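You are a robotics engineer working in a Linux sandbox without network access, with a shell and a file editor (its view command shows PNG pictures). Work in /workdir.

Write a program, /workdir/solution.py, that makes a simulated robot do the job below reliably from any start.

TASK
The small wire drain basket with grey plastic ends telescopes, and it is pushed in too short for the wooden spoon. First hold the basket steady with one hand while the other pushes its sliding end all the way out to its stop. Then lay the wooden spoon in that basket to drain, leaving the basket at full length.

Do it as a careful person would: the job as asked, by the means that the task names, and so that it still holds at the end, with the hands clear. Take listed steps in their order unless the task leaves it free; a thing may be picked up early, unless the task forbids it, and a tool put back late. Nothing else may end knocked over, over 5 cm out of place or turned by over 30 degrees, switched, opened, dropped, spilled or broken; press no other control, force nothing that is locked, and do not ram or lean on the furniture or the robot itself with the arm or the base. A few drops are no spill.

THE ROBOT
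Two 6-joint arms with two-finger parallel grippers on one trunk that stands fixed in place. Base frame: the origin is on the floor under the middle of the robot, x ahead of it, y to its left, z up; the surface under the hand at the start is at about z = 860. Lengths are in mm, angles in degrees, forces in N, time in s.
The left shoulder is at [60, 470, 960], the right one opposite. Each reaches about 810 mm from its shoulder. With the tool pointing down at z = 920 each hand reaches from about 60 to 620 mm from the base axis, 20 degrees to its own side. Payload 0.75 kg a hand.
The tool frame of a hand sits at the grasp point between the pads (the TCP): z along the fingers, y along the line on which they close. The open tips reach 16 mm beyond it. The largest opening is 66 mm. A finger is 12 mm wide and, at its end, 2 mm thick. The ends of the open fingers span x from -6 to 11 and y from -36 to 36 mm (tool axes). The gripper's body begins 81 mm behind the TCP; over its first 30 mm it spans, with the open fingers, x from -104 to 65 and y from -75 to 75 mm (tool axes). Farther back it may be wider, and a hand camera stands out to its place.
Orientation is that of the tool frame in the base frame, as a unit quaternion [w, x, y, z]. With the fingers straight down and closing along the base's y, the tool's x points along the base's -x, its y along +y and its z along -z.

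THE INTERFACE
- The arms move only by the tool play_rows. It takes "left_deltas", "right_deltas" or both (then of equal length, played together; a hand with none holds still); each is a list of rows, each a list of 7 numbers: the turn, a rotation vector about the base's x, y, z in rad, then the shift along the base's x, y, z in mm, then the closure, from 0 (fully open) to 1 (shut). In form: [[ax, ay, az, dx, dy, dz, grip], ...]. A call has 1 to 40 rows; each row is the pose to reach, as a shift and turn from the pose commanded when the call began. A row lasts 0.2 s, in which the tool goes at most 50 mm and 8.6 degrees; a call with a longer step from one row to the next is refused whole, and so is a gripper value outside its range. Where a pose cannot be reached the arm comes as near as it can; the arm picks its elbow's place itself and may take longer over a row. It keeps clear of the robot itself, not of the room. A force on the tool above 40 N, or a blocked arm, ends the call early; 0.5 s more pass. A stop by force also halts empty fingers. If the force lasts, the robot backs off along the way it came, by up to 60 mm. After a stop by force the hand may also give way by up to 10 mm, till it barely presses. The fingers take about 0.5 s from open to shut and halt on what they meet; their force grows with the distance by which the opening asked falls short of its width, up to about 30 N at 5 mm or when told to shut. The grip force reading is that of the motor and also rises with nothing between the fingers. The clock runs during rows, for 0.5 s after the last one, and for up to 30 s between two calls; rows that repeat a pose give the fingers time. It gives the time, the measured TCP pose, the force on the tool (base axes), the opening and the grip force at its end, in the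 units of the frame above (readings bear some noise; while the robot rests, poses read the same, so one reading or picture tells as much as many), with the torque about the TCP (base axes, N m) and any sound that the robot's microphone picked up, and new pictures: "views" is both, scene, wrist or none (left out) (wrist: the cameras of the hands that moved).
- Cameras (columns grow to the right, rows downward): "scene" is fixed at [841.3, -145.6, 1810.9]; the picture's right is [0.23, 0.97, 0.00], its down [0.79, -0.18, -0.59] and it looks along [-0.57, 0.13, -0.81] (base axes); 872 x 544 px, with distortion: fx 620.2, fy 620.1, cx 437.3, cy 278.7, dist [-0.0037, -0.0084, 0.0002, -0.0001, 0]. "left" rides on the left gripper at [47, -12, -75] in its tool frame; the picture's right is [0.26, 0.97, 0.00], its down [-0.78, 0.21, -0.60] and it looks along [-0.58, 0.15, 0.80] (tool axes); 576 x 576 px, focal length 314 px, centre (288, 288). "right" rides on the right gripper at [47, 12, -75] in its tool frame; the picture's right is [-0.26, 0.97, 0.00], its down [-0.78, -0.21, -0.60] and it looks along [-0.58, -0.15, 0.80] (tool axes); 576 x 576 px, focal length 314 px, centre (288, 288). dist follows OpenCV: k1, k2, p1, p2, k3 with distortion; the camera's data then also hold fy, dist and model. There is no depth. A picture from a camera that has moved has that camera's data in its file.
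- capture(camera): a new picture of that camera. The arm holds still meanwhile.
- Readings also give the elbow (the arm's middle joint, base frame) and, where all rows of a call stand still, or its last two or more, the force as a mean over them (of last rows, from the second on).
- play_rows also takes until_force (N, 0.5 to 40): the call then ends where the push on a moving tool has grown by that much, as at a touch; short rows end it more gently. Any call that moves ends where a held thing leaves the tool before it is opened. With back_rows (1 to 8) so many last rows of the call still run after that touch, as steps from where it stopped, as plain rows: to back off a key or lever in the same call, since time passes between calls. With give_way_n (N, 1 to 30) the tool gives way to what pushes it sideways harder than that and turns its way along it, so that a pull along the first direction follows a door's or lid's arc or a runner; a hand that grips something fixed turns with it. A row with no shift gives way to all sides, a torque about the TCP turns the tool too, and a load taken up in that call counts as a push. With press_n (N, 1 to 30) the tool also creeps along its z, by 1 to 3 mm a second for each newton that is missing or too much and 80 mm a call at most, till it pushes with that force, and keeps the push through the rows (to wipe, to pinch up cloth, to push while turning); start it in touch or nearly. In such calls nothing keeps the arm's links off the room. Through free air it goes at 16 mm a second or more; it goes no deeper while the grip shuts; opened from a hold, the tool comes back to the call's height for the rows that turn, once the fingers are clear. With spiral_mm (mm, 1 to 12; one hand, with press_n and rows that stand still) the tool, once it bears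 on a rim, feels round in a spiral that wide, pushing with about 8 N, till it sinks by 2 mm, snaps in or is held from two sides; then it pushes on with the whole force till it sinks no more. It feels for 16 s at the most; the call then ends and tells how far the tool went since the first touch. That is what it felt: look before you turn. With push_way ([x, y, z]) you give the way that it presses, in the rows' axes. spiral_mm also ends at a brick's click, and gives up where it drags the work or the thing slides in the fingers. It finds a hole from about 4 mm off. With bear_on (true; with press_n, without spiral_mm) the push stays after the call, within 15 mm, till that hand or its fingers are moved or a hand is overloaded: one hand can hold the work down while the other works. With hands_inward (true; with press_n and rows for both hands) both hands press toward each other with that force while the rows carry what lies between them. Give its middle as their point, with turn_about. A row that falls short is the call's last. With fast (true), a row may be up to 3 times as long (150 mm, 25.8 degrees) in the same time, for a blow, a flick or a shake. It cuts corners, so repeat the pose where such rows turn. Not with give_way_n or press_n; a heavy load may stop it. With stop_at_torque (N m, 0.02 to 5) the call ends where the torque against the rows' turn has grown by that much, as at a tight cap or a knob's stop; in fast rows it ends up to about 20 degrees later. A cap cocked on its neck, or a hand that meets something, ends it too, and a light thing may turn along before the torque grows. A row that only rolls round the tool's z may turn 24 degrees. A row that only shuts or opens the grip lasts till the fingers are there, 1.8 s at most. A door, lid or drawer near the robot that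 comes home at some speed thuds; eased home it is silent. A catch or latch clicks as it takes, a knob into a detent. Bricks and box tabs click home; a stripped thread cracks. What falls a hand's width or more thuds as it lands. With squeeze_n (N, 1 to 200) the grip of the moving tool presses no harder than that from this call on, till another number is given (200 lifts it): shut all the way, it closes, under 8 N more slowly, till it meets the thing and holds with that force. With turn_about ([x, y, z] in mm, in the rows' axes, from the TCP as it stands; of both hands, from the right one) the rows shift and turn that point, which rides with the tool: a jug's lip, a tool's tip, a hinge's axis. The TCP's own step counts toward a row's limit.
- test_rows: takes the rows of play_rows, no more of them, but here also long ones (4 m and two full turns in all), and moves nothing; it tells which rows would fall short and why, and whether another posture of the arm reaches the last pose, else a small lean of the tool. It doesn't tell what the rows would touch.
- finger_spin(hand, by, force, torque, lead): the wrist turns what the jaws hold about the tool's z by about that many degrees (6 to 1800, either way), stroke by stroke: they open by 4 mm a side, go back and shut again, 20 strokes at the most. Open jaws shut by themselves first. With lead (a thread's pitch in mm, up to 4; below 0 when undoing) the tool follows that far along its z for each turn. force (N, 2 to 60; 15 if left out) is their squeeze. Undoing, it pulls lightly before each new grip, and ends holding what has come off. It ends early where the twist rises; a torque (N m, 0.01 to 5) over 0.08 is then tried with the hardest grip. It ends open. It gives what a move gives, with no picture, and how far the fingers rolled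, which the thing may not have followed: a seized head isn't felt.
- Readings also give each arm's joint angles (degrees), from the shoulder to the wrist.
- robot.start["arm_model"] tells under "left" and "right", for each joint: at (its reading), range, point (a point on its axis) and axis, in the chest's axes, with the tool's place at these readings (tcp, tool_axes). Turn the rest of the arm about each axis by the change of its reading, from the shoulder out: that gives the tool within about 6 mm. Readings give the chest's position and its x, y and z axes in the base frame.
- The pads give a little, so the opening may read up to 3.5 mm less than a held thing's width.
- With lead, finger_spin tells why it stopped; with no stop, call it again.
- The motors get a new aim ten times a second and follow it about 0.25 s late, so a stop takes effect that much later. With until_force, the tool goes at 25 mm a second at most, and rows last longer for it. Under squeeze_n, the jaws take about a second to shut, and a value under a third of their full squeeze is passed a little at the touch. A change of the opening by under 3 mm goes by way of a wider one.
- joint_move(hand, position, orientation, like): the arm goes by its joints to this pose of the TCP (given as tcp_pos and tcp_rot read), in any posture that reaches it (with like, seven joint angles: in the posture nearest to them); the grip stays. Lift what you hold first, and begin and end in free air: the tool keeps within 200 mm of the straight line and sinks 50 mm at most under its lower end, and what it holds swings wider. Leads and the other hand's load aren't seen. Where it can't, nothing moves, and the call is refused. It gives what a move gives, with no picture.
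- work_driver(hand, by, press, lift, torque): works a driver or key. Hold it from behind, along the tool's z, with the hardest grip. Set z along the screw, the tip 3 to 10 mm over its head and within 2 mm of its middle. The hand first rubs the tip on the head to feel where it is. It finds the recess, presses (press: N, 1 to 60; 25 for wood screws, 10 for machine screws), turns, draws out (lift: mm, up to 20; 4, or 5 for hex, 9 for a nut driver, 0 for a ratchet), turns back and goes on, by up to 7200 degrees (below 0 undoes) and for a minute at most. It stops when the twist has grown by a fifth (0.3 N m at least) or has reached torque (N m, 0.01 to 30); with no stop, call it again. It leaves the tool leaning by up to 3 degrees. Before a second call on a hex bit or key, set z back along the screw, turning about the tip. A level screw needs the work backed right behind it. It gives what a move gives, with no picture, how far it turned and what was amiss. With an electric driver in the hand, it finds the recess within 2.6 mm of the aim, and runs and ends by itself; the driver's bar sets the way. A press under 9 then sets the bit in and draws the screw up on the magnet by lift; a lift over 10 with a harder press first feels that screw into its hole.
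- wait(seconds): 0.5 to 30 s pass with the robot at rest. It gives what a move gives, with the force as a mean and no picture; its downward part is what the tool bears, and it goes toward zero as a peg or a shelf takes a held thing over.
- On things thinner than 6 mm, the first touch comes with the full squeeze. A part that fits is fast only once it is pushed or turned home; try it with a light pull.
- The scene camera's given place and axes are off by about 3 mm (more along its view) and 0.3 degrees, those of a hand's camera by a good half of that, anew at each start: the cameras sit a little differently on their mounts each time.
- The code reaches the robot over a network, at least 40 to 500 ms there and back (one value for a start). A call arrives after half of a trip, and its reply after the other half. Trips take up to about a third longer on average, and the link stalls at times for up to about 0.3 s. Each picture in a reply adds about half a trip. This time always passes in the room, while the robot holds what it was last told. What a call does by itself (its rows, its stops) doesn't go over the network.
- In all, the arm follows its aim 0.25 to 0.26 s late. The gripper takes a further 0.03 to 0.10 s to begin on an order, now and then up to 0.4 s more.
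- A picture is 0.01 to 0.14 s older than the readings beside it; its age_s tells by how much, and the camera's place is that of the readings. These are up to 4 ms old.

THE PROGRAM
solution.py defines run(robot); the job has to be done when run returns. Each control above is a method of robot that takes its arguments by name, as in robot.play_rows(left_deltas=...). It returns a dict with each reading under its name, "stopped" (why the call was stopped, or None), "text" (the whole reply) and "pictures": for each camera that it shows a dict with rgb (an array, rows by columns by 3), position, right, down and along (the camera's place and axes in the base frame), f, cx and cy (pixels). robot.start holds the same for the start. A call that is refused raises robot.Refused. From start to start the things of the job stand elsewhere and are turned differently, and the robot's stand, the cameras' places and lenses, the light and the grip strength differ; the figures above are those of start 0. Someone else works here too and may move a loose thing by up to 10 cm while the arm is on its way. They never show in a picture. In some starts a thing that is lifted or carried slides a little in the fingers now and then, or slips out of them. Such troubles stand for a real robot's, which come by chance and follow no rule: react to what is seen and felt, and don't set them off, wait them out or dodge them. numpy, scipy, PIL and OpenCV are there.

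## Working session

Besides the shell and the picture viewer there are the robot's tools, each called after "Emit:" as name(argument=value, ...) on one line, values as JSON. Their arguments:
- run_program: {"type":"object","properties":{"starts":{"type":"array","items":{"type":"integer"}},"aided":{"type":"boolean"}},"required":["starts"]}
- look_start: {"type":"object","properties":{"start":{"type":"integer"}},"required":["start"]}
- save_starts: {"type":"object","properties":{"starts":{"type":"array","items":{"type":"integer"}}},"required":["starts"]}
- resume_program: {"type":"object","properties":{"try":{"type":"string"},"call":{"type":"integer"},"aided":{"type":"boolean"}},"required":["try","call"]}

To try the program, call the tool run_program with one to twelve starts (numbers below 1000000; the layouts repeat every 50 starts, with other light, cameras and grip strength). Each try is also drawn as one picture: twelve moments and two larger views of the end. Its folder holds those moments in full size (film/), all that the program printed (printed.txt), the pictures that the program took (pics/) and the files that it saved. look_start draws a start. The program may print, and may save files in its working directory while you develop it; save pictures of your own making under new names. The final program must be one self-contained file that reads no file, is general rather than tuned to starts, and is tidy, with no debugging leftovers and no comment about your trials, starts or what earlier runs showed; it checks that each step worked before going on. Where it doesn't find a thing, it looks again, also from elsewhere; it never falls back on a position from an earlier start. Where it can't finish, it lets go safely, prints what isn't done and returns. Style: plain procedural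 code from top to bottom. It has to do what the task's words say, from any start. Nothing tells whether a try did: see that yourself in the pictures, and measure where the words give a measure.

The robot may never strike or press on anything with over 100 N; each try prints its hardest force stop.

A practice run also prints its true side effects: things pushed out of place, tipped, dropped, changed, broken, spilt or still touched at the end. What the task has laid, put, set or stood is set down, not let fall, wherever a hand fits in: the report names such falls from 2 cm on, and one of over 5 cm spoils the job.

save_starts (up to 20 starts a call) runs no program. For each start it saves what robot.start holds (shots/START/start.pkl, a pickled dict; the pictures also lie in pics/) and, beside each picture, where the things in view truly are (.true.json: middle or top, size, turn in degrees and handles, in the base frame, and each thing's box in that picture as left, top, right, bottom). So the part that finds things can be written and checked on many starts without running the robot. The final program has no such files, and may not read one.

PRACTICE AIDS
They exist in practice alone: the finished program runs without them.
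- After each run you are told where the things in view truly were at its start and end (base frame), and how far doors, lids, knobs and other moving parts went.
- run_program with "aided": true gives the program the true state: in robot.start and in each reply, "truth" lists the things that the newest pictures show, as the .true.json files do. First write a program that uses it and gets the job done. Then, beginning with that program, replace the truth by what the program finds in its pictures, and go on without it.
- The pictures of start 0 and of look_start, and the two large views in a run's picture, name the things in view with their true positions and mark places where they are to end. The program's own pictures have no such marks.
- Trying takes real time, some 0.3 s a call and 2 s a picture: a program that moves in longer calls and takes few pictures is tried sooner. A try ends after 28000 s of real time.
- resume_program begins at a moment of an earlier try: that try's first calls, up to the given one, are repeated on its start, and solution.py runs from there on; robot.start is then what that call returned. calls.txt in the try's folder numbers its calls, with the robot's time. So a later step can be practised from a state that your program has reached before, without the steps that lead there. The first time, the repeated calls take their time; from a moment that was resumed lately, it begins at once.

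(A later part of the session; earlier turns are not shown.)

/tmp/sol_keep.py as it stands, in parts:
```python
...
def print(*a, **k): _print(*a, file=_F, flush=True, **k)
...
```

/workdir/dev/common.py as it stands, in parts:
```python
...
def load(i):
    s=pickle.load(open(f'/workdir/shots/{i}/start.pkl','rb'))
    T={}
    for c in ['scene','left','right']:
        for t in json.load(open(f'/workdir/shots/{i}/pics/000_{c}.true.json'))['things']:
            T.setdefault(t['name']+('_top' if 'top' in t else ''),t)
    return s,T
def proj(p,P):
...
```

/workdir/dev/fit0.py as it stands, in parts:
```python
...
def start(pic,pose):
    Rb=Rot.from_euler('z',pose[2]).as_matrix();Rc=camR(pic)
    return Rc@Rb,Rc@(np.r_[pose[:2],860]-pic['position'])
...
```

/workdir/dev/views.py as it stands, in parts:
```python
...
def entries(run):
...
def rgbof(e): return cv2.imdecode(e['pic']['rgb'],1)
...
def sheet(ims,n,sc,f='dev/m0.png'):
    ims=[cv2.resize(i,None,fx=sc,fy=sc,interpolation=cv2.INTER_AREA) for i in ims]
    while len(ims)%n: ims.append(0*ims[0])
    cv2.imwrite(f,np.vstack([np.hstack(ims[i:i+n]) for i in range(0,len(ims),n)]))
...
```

View /workdir/dev/m0.png

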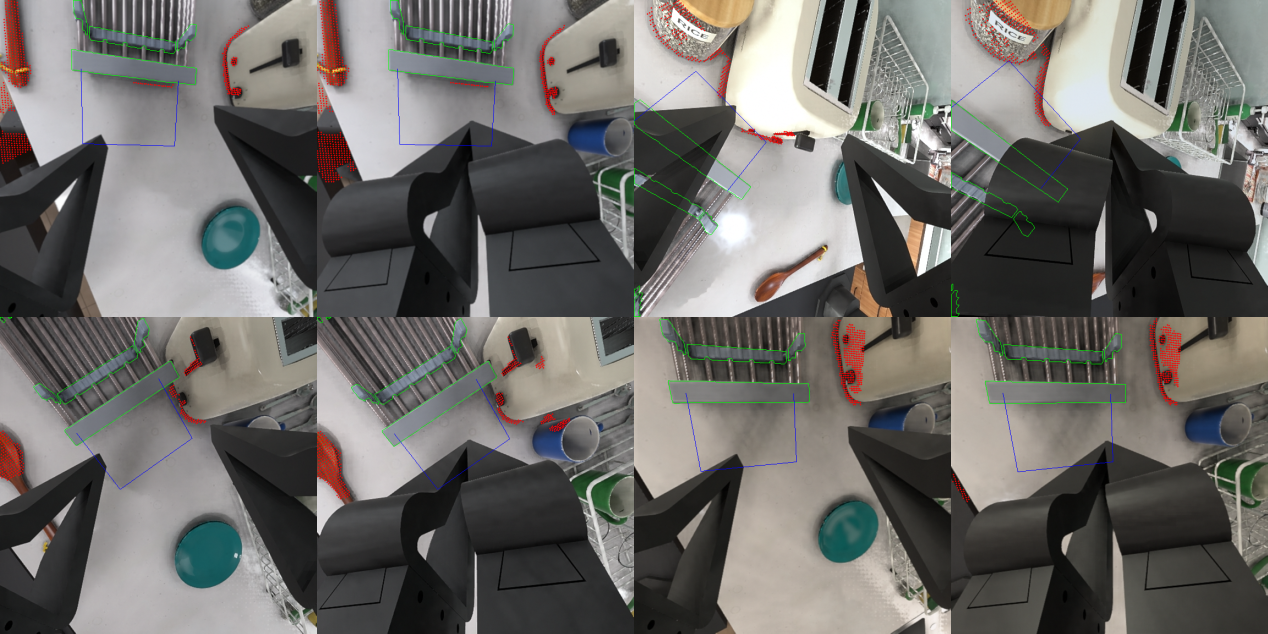

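```bash
cd /workdir; grep -v TEXT runs/015_start8/debug.txt | grep -B7 -A14 -m1 '^  push' | cut -c1-105;  grep -v TEXT runs/015_start24/debug.txt | grep -B4 -A15 -m1 '^  push' | cut -c1-105; python3 - <<'E'
import sys; sys.path.insert(0,'dev')
from views import *
ims=[]
for r in ('015_start23','015_start8','015_start17','015_start3'):
    e=entries('runs/'+r)[-1];t=e['truth']['wooden spoon'];c=proj(e['pic'],t['centre']).astype(int)
    im=cv2.copyMakeBorder(rgbof(e)[...,::-1],200,200,200,200,cv2.BORDER_CONSTANT);ims.append(im[c[1]+70:c[1]+330,c[0]+50:c[0]+350]);print(t)
sheet(ims,4,1.15)
E
```

```text
  [55] t=115.0 l n=2 d=[-1  2 13] pos=[506.7, 295.1, 981.5] F=[14 -9  1] w=65.9  
locate left basket_shape [413.2 250.5 8.6 1.2 -2.2 1.9 -0.9] 0.85  | B409,248,8,-0 S296,-61,869,-99,0
  [57] t=117.5 l n=2 d=[0 0 0] pos=[505.9, 295.8, 980.5] F=[11 -8  1] w=0.0  
  [58] t=120.4 l n=11 d=[ 46   3 -73] pos=[546.2, 301.7, 918.0] F=[-15   5   1] w=0.0  
  [59] t=123.3 l n=11 d=[59 10  0] pos=[603.9, 304.3, 916.0] F=[-23   6  -1] w=0.0  
  [60] t=126.1 l n=11 d=[61 15  3] pos=[665.4, 318.3, 916.4] F=[-28   6  -2] w=0.0  
  [61] t=127.4 l n=3 d=[6 2 2] pos=[670.9, 320.2, 917.6] F=[-28   7  -2] w=0.0  
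  push -9.38 5.24 5.22  | B415,245,8,100 S296,-61,869,-99,0
  [62] t=128.6 l n=3 d=[6 1 0] pos=[676.9, 321.5, 918.0] F=[-30   7  -2] w=0.0  
  push -4.04 5.34 6.01  | B416,244,7,105 S296,-61,869,-99,0
  [63] t=129.9 l n=3 d=[6 0 0] pos=[683.4, 320.7, 917.4] F=[-32   8  -1] w=0.0  
  push 1.49 5.54 6.78  | B418,244,7,110 S296,-61,869,-99,0
  [64] t=131.2 l n=3 d=[6 2 1] pos=[687.3, 318.2, 917.6] F=[-35   6   0] w=0.0  
  push 1.69 0.20 10.06  | B421,242,7,110 S296,-61,869,-99,0
  [65] t=132.7 l n=3 d=[5 5 0] pos=[689.8, 318.5, 916.6] F=[ 4 -2  0] w=0.0  stopped in row 3 (left hand)
  push 1.38 -0.31 12.89  | B424,241,7,110 S296,-61,869,-99,0
  [66] t=134.0 l n=3 d=[7 6 5] pos=[691.9, 317.4, 922.0] F=[-32   8  -4] w=0.0  
  push 1.66 0.28 14.52  | B426,240,7,110 S296,-61,869,-99,0
  [67] t=135.6 l n=5 d=[-21  -6  30] pos=[677.6, 319.5, 938.4] F=[27 -8  2] w=0.0  
  backed 14.98  | B427,240,7,110 S296,-61,869,-99,0
  [68] t=137.5 l n=6 d=[-42  -6  52] pos=[639.7, 313.0, 994.9] F=[23 -9  1] w=0.0  
  [69] t=140.2 l n=2 d=[0 0 0] pos=[640.1, 312.6, 995.0] F=[ 9 -4  4] w=65.9  
  [40] t=95.2 l n=10 d=[ 37 -26 -58] pos=[461.0, 173.1, 911.1] F=[-12   8   2] w=0.2  
  [41] t=98.0 l n=11 d=[ 53 -28   1] pos=[512.1, 143.3, 909.2] F=[-18  13   0] w=0.2  
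  [42] t=100.8 l n=11 d=[ 55 -27   4] pos=[566.8, 116.1, 909.8] F=[-23  16  -2] w=0.2  
  [43] t=102.0 l n=3 d=[ 5 -2  2] pos=[572.3, 113.8, 912.2] F=[-24  16  -2] w=0.2  
  push -4.64 5.94 -0.09  | B339,235,-29,101 S274,-185,869,-75,0
  [44] t=103.2 l n=3 d=[ 5 -3  0] pos=[577.6, 110.4, 911.6] F=[-25  17  -2] w=0.2  
  push 1.63 6.28 -0.09  | B339,235,-29,108 S274,-185,869,-75,0
  [45] t=104.3 l n=3 d=[ 5 -2  0] pos=[581.4, 107.7, 910.6] F=[-30  20   0] w=0.2  
  push 4.57 2.94 1.59  | B341,235,-30,110 S274,-185,869,-75,0
  [46] t=105.5 l n=3 d=[ 6 -2  1] pos=[585.8, 105.0, 910.2] F=[-33  21  -1] w=0.2  
  push 4.93 0.36 6.39  | B345,232,-30,110 S274,-185,869,-75,0
  [47] t=106.7 l n=3 d=[ 6 -2  2] pos=[587.6, 103.7, 908.8] F=[1 0 0] w=0.2  stopped in row 3 (left hand)
  push 5.12 0.19 8.39  | B347,232,-30,110 S274,-185,869,-75,0
  [48] t=108.0 l n=3 d=[ 8 -1  7] pos=[587.8, 103.8, 912.3] F=[ 8 -8  4] w=0.2  stopped in row 3 (left ha
  push 5.21 0.08 8.44 
  [49] t=109.3 l n=3 d=[ 8 -3  4] pos=[586.9, 102.6, 913.1] F=[-14   9  -4] w=0.2  stopped in row 3 (left
  push 5.06 -0.14 8.35 
  [50] t=110.6 l n=3 d=[10 -1  3] pos=[587.3, 102.5, 913.4] F=[-13  10  -3] w=0.2  stopped in row 3 (left
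  push 4.97 -0.09 8.84  | B348,231,-30,110 S274,-185,869,-75,0
  [51] t=112.0 l n=3 d=[10 -1  3] pos=[587.8, 101.7, 913.5] F=[-8  6 -2] w=0.2  stopped in row 3 (left ha
{'name': 'wooden spoon', 'centre': [392.0, -2.0, 877.0], 'size': [268.0, 66.0, 19.0], 'yaw': -121.0, 'tilt': 17, 'foot_top_z': [856.0, 898.0]}
{'name': 'wooden spoon', 'centre': [528.0, 247.0, 879.0], 'size': [268.0, 66.0, 19.0], 'yaw': 7.0, 'tilt': 9, 'foot_top_z': [861.0, 896.0]}
{'name': 'wooden spoon', 'centre': [277.0, 107.0, 875.0], 'size': [268.0, 66.0, 19.0], 'yaw': 11.0, 'tilt': 2, 'foot_top_z': [861.0, 888.0]}
{'name': 'wooden spoon', 'centre': [343.0, 174.0, 878.0], 'size': [268.0, 66.0, 19.0], 'yaw': -177.0, 'tilt': 4, 'foot_top_z': [865.0, 890.0]}
```

View /workdir/dev/m0.png

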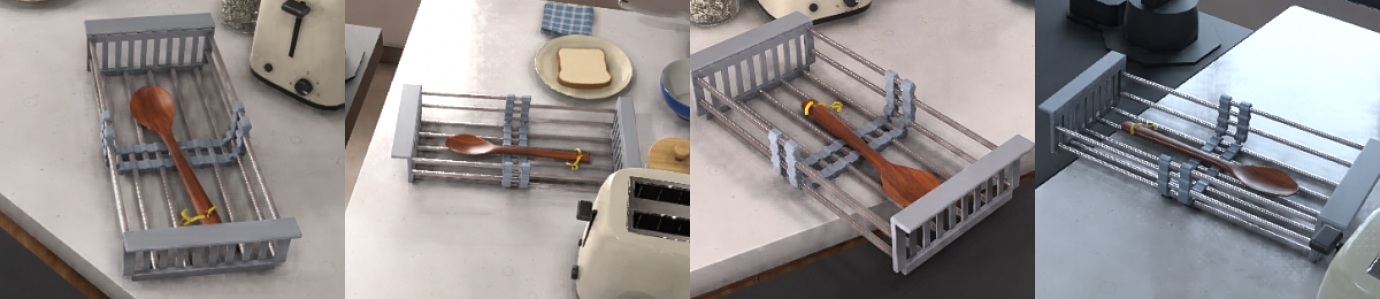

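```bash
cd /workdir; grep -B9 -A7 -m1 '^gripped' runs/015_start3/debug.txt | cut -c1-200; python3 - <<'E'
import pickle
s=pickle.load(open('/workdir/shots/0/start.pkl','rb'));print(s['arm_model']['left']['range'],s['arm_model']['left']['at'])
E
```

```text
  touch [-0.3 -0.3 10.9] [-9.7 20.7 0.2] 
  [64] t=126.7 l n=2 d=[-1  3 -8] pos=[296.8, -83.8, 887.1] F=[ 3 -3  6] w=49.9  
  touch [0.4 -1.7 8.4] [3.0 -3.4 5.8] 
  [65] t=127.7 l n=2 d=[ 1  2 -4] pos=[296.5, -81.9, 881.9] F=[-2  3  2] w=49.9  
  touch [0.1 0.2 3.2] [-2.1 2.8 2.5] 
  [66] t=128.7 l n=2 d=[ 0  0 -4] pos=[296.7, -81.7, 881.1] F=[-4  6  7] w=50.0  
  touch [0.3 0.4 2.4] [-3.7 6.5 7.2] 
  [67] t=129.5 l n=1 d=[0 0 6] pos=[296.6, -81.6, 881.1] F=[-3  7  0] w=49.4  
  [68] t=130.7 l n=2 d=[0 0 0] pos=[296.5, -80.6, 881.8] F=[-7 15  1] w=17.0  
gripped 17.00  | B447,170,-174,110 S278,-109,870,-119,3
  [69] t=133.2 l n=10 d=[  0   1 112] pos=[296.1, -81.7, 968.3] F=[ 0  1 -9] w=0.0  
      TEXT heard: thud
lifted 0.00  | B447,170,-174,110 S295,-97,873,-136,4
  [70] t=134.8 l n=2 d=[0 0 0] pos=[296.1, -81.5, 968.6] F=[0 1 0] w=39.9  
released False  | B447,170,-174,110 S290,-94,869,-136,0
  [71] t=136.1 l n=3 d=[-1 11 25] pos=[294.7, -71.5, 993.0] F=[-1  1 -8] w=39.9  
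  [72] t=137.7 l n=2 d=[0 0 0] pos=[295.0, -71.7, 993.8] F=[-5 11 -5] w=65.9  
[[-175.0, 175.0], [-104.0, 70.0], [0.0, 0.0], [2.0, 178.0], [-175.0, 175.0], [-105.0, 126.0], [-175.0, 175.0]] [36.27, -9.64, 0.0, 81.08, -0.05, 109.13, 36.2]
```

```bash
cd /workdir; ls; wc -l src/*.py; cat dev/mk.sh; cat src/a_head.py
```

```text
dev
pics
runs
shots
solution.py
src
src_old
start0
   69 src/a_head.py
  296 src/b_see.py
  149 src/c_move.py
  267 src/d_plan.py
   89 src/e_plan2.py
  304 src/f_job.py
 1174 total
cd /workdir; cat src/[a-z]_*.py > dev/lib.py; echo 'def note(*a): pass' >> dev/lib.py; cat dev/lib.py dev/hooks.py > solution.py
"""Extend the telescoping drain basket with two hands, then lay the wooden spoon in it.

Lengths are in mm. Poses are 4 x 4 matrices. The basket's own frame has u along the rods
toward the sliding end, v across them and z up from the counter.
"""
import itertools

import cv2
import numpy as np
from scipy.spatial.transform import Rotation

TABLE = 860.0
TRAVEL = 110.0
RIM = 81.0
FLOOR = 11.0
HALF_WIDTH = 93.3
FIXED_WALL, FIXED_EDGE = -85.4, -121.0
SLIDING_WALL, SLIDING_EDGE = 170.4, 196.4
SLIDING_COLLAR, FIXED_COLLAR = -27.3, 112.3
OPEN_WIDTH = 66.0
TIP = 16.0
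HOVER = 75.0
RUN_UP = 20.0
CARRY = 115.0
PICK_WIDTH, RELEASE_WIDTH = 50.0, 40.0
FULL = 105.0
LEAST_MATCH, GOOD_MATCH = 0.5, 0.65
RELAY_COST = 2.5
LEEWAY = 38.0
CLEAR_FRONT = 300.0
HANDS = ("left", "right")
OTHER = {"left": "right", "right": "left"}
DOWN = np.diag([-1.0, 1.0, -1.0])
CAMERA_PLACE, CAMERA_AXIS = np.array([47.0, 0, -75]), np.array([-0.58, 0, 0.81])
SAGGING = (0, 1, 1, 0, 0, 0)
CORNERS = np.array(list(itertools.product((0, 1), repeat=3)))


# ---------------------------------------------------------------- geometry

def turn(axis, degrees):
    """Rotation matrices about one of the axes x, y and z."""
    vectors = np.outer(degrees, np.eye(3)["xyz".index(axis)])
    return Rotation.from_rotvec(vectors, degrees=True).as_matrix().reshape(np.shape(degrees) + (3, 3))


def pose(position, rotation):
    position, rotation = np.asarray(position, float), np.asarray(rotation, float)
    out = np.zeros(np.broadcast_shapes(position.shape[:-1], rotation.shape[:-2]) + (4, 4))
    out[..., :3, :3], out[..., :3, 3], out[..., 3, 3] = rotation, position, 1.0
    return out


def shifted(frame, shift):
    return pose(frame[..., :3, 3] + shift, frame[..., :3, :3])


def apply(frame, points):
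    return np.asarray(points, float) @ np.swapaxes(frame[..., :3, :3], -1, -2) + frame[..., None, :3, 3]


def wrap(degrees):
    return (degrees + 180.0) % 360.0 - 180.0


def rotation_between(start, end):
    return Rotation.from_matrix(end[:3, :3] @ start[:3, :3].T).as_rotvec()
```

```bash
cd /workdir; cat src/b_see.py
```

```text
# ---------------------------------------------------------------- pictures

def finger_corners(width, side):
    """Corners of one finger's hull in the tool frame."""
    rings = ((TIP, -6, 8, 3), (-25, -18, 20, 17), (-55, -27, 28, 27), (-80, -20, 20, 28))
    return np.array([[x, side * (width / 2 + y), z] for z, x0, x1, thick in rings for x in (x0, x1) for y in (0, thick)])


def make_view(picture, tool=None, width=OPEN_WIDTH):
    """An undistorted picture as maps of plastic and of wood, with its camera and a mask of usable pixels.

    Colour ratios hardly depend on shading: against the counter the plastic is bluer and the
    wood far redder. For a hand camera, tool is that hand's pose and width its opening.
    """
    rgb = np.asarray(picture["rgb"], np.float32)
    lens = np.array([picture["f"], picture.get("fy", picture["f"]), picture["cx"] - 0.5, picture["cy"] - 0.5])
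    if picture.get("dist") is not None:
        matrix = np.array([[lens[0], 0, lens[2]], [0, lens[1], lens[3]], [0, 0, 1]])
        rgb = cv2.undistort(rgb, matrix, np.asarray(picture["dist"], float))
    if tool is not None:
        rgb = cv2.resize(rgb, None, fx=0.5, fy=0.5, interpolation=cv2.INTER_AREA)
        lens = np.r_[lens[:2] / 2, lens[2:] / 2 - 0.25]
    rgb = cv2.GaussianBlur(rgb, (0, 0), 0.6)
    axes = Rotation.from_matrix(np.array([picture["right"], picture["down"], picture["along"]]).T).as_matrix()
    view = {"camera": pose(picture["position"], axes), "lens": lens, "tool": tool}
    hidden = np.zeros(rgb.shape[:2], np.uint8)
    if tool is not None:
        for side in (-1, 1):
            outline = project(view, apply(tool, finger_corners(width, side)))
            cv2.fillConvexPoly(hidden, cv2.convexHull(outline.astype(np.int32)), 1)
        hidden = cv2.dilate(hidden, np.ones((7, 7), np.uint8))
    light = rgb.max(2)
    usable = (hidden == 0) & (light > 20)
    log = np.log(rgb + 8)
    counter = usable & (rgb[..., 1] >= np.percentile(rgb[..., 1][usable], 50))
    blue, red = (ratio - np.median(ratio[counter]) for ratio in (log[..., 2] - log[..., 0], log[..., 0] - log[..., 1]))
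    view["usable"], view["light"], view["blue"] = usable.astype(np.float32), log[..., 1].copy(), blue
    view["plastic"] = np.stack([np.clip(blue, -0.1, 0.3), usable & (red < 0.25)]).astype(np.float32)
    view["wood"] = np.stack([0.6 * np.clip(np.minimum(red, -0.65 * blue) - 0.08, 0, 0.25), usable]).astype(np.float32)
    return view


def project(view, points):
    local = (points - view["camera"][:3, 3]) @ view["camera"][:3, :3]
    return local[..., :2] / np.maximum(local[..., 2:], 3.0) * view["lens"][:2] + view["lens"][2:]


def sample(view, image, points):
    pixels = project(view, points).astype(np.float32)
    return cv2.remap(image, pixels[..., 0], pixels[..., 1], cv2.INTER_LINEAR)


def cropped(view, points):
    """The part of a view around some points, or None where they are out of sight."""
    size = view["wood"].shape[:0:-1]
    pixels = project(view, points)
    low, high = np.clip(pixels.min(0) - 25, 0, size).astype(int), np.clip(pixels.max(0) + 25, 0, size).astype(int)
    if (high - low).min() < 40:
        return None
    part = {name: view[name][:, low[1]:high[1], low[0]:high[0]] for name in ("plastic", "wood")}
    return {**view, **part, "lens": view["lens"] - np.r_[0, 0, low]}


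def band_pass(image, usable, blur):
    def smooth(sigma):
        return cv2.GaussianBlur(image * usable, (0, 0), sigma) / (cv2.GaussianBlur(usable, (0, 0), sigma) + 1e-3)
    return smooth(blur) - smooth(4 * blur + 3)


# ---------------------------------------------------------------- the two things

def basket_shape(slide):
    """The basket as convex pieces with their shades, and the bars that mark it from above.

    A bar is u, z, its extent along u and v, and the axis of a plan across which it is a ridge.
    Trust is how firmly a fit holds to the hand's readings of height and tilt.
    """
    rows = []

    def add(shade, u0, u1, v0, v1, z0, z1, pieces=1):
        cuts = np.linspace(v0, v1, pieces + 1)
        rows.extend((shade, u0, u1, a, b, z0, z1) for a, b in zip(cuts, cuts[1:]))

    for wall, edge in ((FIXED_WALL, FIXED_EDGE), (SLIDING_WALL + slide, SLIDING_EDGE + slide)):
        back = wall + 4.6 * np.sign(edge - wall)
        add(1, wall, edge, -HALF_WIDTH, HALF_WIDTH, RIM - 1, RIM, 4)
        add(1, wall, back, -91.4, 91.4, 66, RIM - 1, 4)
        add(1, wall, back, -78.5, 78.5, 0, 15.3, 4)
        for bar in (np.arange(8) - 3.5) * 18.8:
            add(1, wall, back, bar - 3.3, bar + 3.3, 15.3, 66)
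        for side in (-1, 1):
            add(1, wall, back, side * 79.7, side * 91.4, 9, 66)
    collars = (SLIDING_COLLAR + slide, FIXED_COLLAR)
    for collar in collars:
        add(1.9, collar - 7.6, collar + 7.6, -77.7, 77.7, 0, 12.4, 4)
        for side in (-1, 1):
            add(1.9, collar - 7.6, collar + 7.6, side * 80.8, side * 89.7, 16.1, 75.2)
    rods = [(k % 2, (k - 4) * 17.5, 7.2) for k in range(9)]
    rods += [(k % 2, side * 86, 70 - 15 * k) for k in range(4) for side in (-1, 1)]
    spans = ((FIXED_WALL, collars[0] - 7.6, (0,)), (collars[0] + 7.6, collars[1] - 7.6, (0, 1)),
             (collars[1] + 7.6, SLIDING_WALL + slide, (1,)))
    for start, end, halves in spans:
        for half, v, z in rods:
            if half in halves:
                add(-0.4, start, end, v - 3, v + 3, z - 3, z + 3)
    rows = np.array(rows)
    bars = [((FIXED_WALL + FIXED_EDGE) / 2, RIM, 28, 164, 1), ((SLIDING_WALL + SLIDING_EDGE) / 2 + slide, RIM, 28, 164, 1),
            *((collar, FLOOR, 20, 164, 1) for collar in collars)]
    return {"stuff": "plastic", "shades": rows[:, 0], "pieces": rows[:, CORNERS + [1, 3, 5]], "bars": bars, "trust": 0.02}


def spoon_shape(_slide=0.0):
    """The spoon in the same terms. Its u runs from the bowl to the handle's end."""
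    # u, half width, underside, top
    sections = ((-132.4, 3.6, 13.7, 16.8), (-126, 18, 9.3, 17.6), (-110, 26.9, 5.3, 20.4), (-90, 30.9, 0, 20.9),
                (-72, 26.7, 0, 17.2), (-55, 18.2, 1.2, 14.4), (-40, 9.4, 1.1, 12.6), (-25, 6.7, 3.4, 12.5),
                (50, 8, 0.4, 11.9), (122, 11.3, 0, 10.6), (132.9, 8.7, 1, 9.2))
    rings = np.array([[[u, side * half * share, z] for side in (-1, 1)
                       for share, z in ((0.4, low), (1, 0.3 * low + 0.7 * top), (0.8, top))] for u, half, low, top in sections])
    pieces = np.concatenate([rings[:-1], rings[1:]], axis=1)
    bars = [(-88, 14, 60, 52, 0), (-88, 14, 60, 52, 0), (-10, 10, 52, 20, 0), (40, 10, 52, 20, 0), (90, 10, 52, 20, 0)]
    return {"stuff": "wood", "shades": np.ones(len(pieces)), "pieces": pieces, "bars": bars, "trust": 1.0}


# ---------------------------------------------------------------- finding things in a view

def level_frame(place):
    """The frame of a thing on the counter. A place is x, y, yaw, slide, rise, tilt x, tilt y.

    The last three take up the difference between a hand's true pose and its reading.
    """
    return pose([place[0], place[1], TABLE + place[4]], turn("z", place[2]))


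def hand_tilt(place):
    return Rotation.from_rotvec([place[5], place[6], 0.0], degrees=True).as_matrix()


def target(place, local):
    """The reading at which a hand has a given pose in the frame of a thing that it has seen."""
    tool = level_frame(place) @ local
    return pose(tool[:3, 3], hand_tilt(place) @ tool[:3, :3])


def seen_frame(view, place):
    """The frame of a thing as it appears to a camera that is taken to be where it is read."""
    if view["tool"] is None:
        return level_frame(place)
    pivot, tilt = view["tool"][:3, 3], hand_tilt(place)
    return pose(pivot - tilt @ pivot, tilt) @ level_frame(place)


def draw(view, shape, place):
    """A picture of a thing's shades, painted from the far pieces to the near ones."""
    frame, pieces = seen_frame(view, place), shape["pieces"]
    eye = apply(np.linalg.inv(frame), view["camera"][None, :3, 3])[0]
    gap = np.abs(np.clip(eye, pieces.min(1), pieces.max(1)) - eye)
    order = np.lexsort((-gap[:, 1] - gap[:, 2], -np.round(gap[:, 0], 1)))
    corners = apply(frame, pieces)
    pixels = project(view, corners)
    size = view["wood"].shape[:0:-1]
    ahead = ((corners - view["camera"][:3, 3]) @ view["camera"][:3, 2]).min(1) > 3
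    shown = ahead & (pixels.max(1) > 0).all(1) & (pixels.min(1) < size).all(1)
    fine = np.round((pixels * 3 + 1) * 16).astype(np.int32)
    image = np.full((size[1] * 3, size[0] * 3), 50, np.uint8)
    for i in order[shown[order]]:
        cv2.fillConvexPoly(image, cv2.convexHull(fine[i]), int(50 + 100 * shape["shades"][i]), cv2.LINE_8, 4)
    return (cv2.resize(image, size, interpolation=cv2.INTER_AREA).astype(np.float32) - 50) / 100


def fit(view, shape_of, place, blurs, free_slide=False):
    """Adjust a place until the drawn thing matches the picture. Gives the place and the match, up to 1."""
    place = np.array(place, float)
    shape = shape_of(place[3])
    points = apply(level_frame(place), shape["pieces"].reshape(-1, 3))
    part = cropped(view, points) if view["tool"] is None else view
    if part is None:
        return place, 0.0
    picture, usable = part[shape["stuff"]]
    free = [0, 1, 2] + [3] * free_slide + [4, 5, 6] * (view["tool"] is not None)
    stiffness = np.array([0, 0, 0, 0, 1 / 12, 1 / 5, 1 / 5])[free] ** 2
    pixel = np.linalg.norm(points.mean(0) - view["camera"][:3, 3]) / view["lens"][0]
    match = 0.0
    for blur in blurs:
        wanted = band_pass(picture, usable, blur)
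        steps = max(0.5 * blur, 0.8) * pixel * np.array([1, 1, 0.5, 1, 1.5, 0.35, 0.35])
        for _ in range(8):
            shape = shape_of(place[3])
            drawn = band_pass(draw(part, shape, place), usable, blur)
            near = usable * (cv2.GaussianBlur(np.abs(drawn), (0, 0), 2 * blur) > 0.02)
            if near.sum() < 500:
                return place, 0.0
            match = (near * wanted * drawn).sum() / np.sqrt((near * wanted ** 2).sum() * (near * drawn ** 2).sum() + 1e-9)
            gain = max((near * wanted * drawn).sum() / (near * drawn ** 2).sum(), 0.06)
            residual = wanted - gain * drawn
            weight = (near / (1 + (residual / 0.03) ** 2)).ravel()
            slopes = []
            for k in free:
                ends = [place + sign * steps[k] * np.eye(7)[k] for sign in (1, -1)]
                pair = [draw(part, shape_of(end[3]) if k == 3 else shape, end) for end in ends]
                slopes.append(gain * band_pass(pair[0] - pair[1], usable, blur).ravel() / 2)
            slopes = np.array(slopes)
            normal = (slopes * weight) @ slopes.T
            prior = shape["trust"] * np.trace(normal) / len(free) * stiffness / steps[0] ** 2
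            normal += np.diag(prior * steps[free] ** 2 + 0.002 * np.trace(normal) / len(free) + 1e-9)
            change = np.linalg.solve(normal, slopes @ (weight * residual.ravel()) - prior * steps[free] * place[free])
            change *= min(1.4, 4 / max(np.abs(change).max(), 1e-6))
            place[free] += change * steps[free]
            place[3] = np.clip(place[3], -5, TRAVEL + 8)
            if np.abs(change).max() < 0.2:
                break
    return place, float(match)


def guesses(view, shape_of, around, radius, turns, count):
    """Places near a given one where a thing's bars show best in plans of the view."""
    shape, cell = shape_of(around[3]), 4.0
    ticks = np.arange(-radius - 340, radius + 340, cell)
    along, across = np.meshgrid(ticks, ticks)
    picture = np.clip(view[shape["stuff"]].prod(0), -0.03, 0.22)
    found = []
    for yaw in around[2] + turns:
        frame = seen_frame(view, np.r_[around[:2], yaw, around[3:]])
        plans = {z: sample(view, picture, apply(frame, np.stack([along, across, np.full_like(along, z)], -1)))
                 for z in {bar[1] for bar in shape["bars"]}}
        score = np.zeros(along.shape)
        for u, z, length, width, axis in shape["bars"]:
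            size = (int(length / cell), int(width / cell))
            bar = cv2.blur(plans[z], size)
            ridge = bar - (np.roll(bar, size[1 - axis], axis) + np.roll(bar, -size[1 - axis], axis)) / 2
            score += np.roll(np.sqrt(np.clip(ridge, 0, 0.12)), -round(u / cell), 1)
        score[np.hypot(along, across) > radius] = 0
        for _ in range(3):
            i = np.unravel_index(score.argmax(), score.shape)
            shift = turn("z", yaw) @ [along[i], across[i], 0]
            found.append((score[i], np.r_[around[:2] + shift[:2], wrap(yaw), around[3:]]))
            score[np.hypot(along - along[i], across - across[i]) < 40] = 0
    places = []
    for _, place in sorted(found, key=lambda item: -item[0]):
        if all(np.hypot(*(place - other)[:2]) > 35 or abs(wrap(place[2] - other[2])) > 15 for other in places):
            places.append(place)
    return places[:count]


def best_fit(view, shape_of, places, free_slide=False):
    """The best of the fits from several places, and its match."""
    coarse, fine = ((5, 2.5), (2.5, 1)) if view["tool"] is None else ((10, 5), (2.5, 1))
    rough = sorted((fit(view, shape_of, place, coarse, free_slide) for place in places), key=lambda found: -found[1])
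    starts = [places[0], *(place for place, _ in rough[:3])]
    return max((fit(view, shape_of, place, fine, free_slide) for place in starts), key=lambda found: found[1])


def end_for_end(place):
    """The place of a basket with the same outline and its two ends exchanged."""
    reach = FIXED_WALL + SLIDING_WALL + place[3]
    x, y, _ = level_frame(place)[:3, 3] + reach * level_frame(place)[:3, 0]
    return np.r_[x, y, wrap(place[2] + 180), place[3:]]


def search_basket(view, slides, last):
    """Find the basket anywhere on the counter, trying some slides. Gives its place and the match."""
    places = [place for slide in slides
              for place in guesses(view, basket_shape, np.array([450, 50, 0, slide, 0, 0, 0]), 450, np.arange(0, 180, 5.0), 4)]
    place, _ = best_fit(view, basket_shape, places, True)
    ways = [way for way in (place, end_for_end(place)) if last is None or abs(wrap(way[2] - last[2])) <= 90]
    return best_fit(view, basket_shape, ways, True)


def things_beyond(view, basket):
    """Points, in the basket's frame, at which a view from above shows something other than counter round its sliding end.

    Things have a dark line along their foot, and most are yellower than the counter.
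    """
    frame = seen_frame(view, basket)
    outline = project(view, apply(frame, basket_shape(basket[3])["pieces"].reshape(-1, 3)))
    usable = cv2.fillConvexPoly(view["usable"].copy(), cv2.convexHull(outline.astype(np.int32)), 0)
    u, v = np.meshgrid(np.arange(0, 380, 2.0), np.arange(-250, 250, 2.0))
    cells = np.stack([u, v, np.zeros_like(u)], -1)
    usable, light, blue = (sample(view, image, apply(frame, cells))
                           for image in (cv2.erode(usable, np.ones((5, 5))), view["light"], view["blue"]))
    usable = usable > 0.99
    beside = usable & (u < SLIDING_EDGE + basket[3] + 70) & (np.abs(v) < 150)
    if beside.sum() < 300:
        return np.zeros((0, 3))
    dark = cv2.morphologyEx(light, cv2.MORPH_BLACKHAT, cv2.getStructuringElement(cv2.MORPH_ELLIPSE, (11, 11))) > 0.17
    yellow = cv2.GaussianBlur(blue, (0, 0), 1.5) < np.median(blue[beside]) - 0.13
    _, labels, sizes, _ = cv2.connectedComponentsWithStats((usable & (dark | yellow)).astype(np.uint8))
    return cells[::2, ::2][((labels > 0) & (sizes[labels, cv2.CC_STAT_AREA] > 60))[::2, ::2]]


def search_spoon(view):
    """Find the spoon anywhere on the counter. Gives its place and the match."""
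    around = np.array([400, 0, 0, 0, 0, 0, 0.0])
    return best_fit(view, spoon_shape, guesses(view, spoon_shape, around, 450, np.arange(0, 360, 6.0), 4))
```

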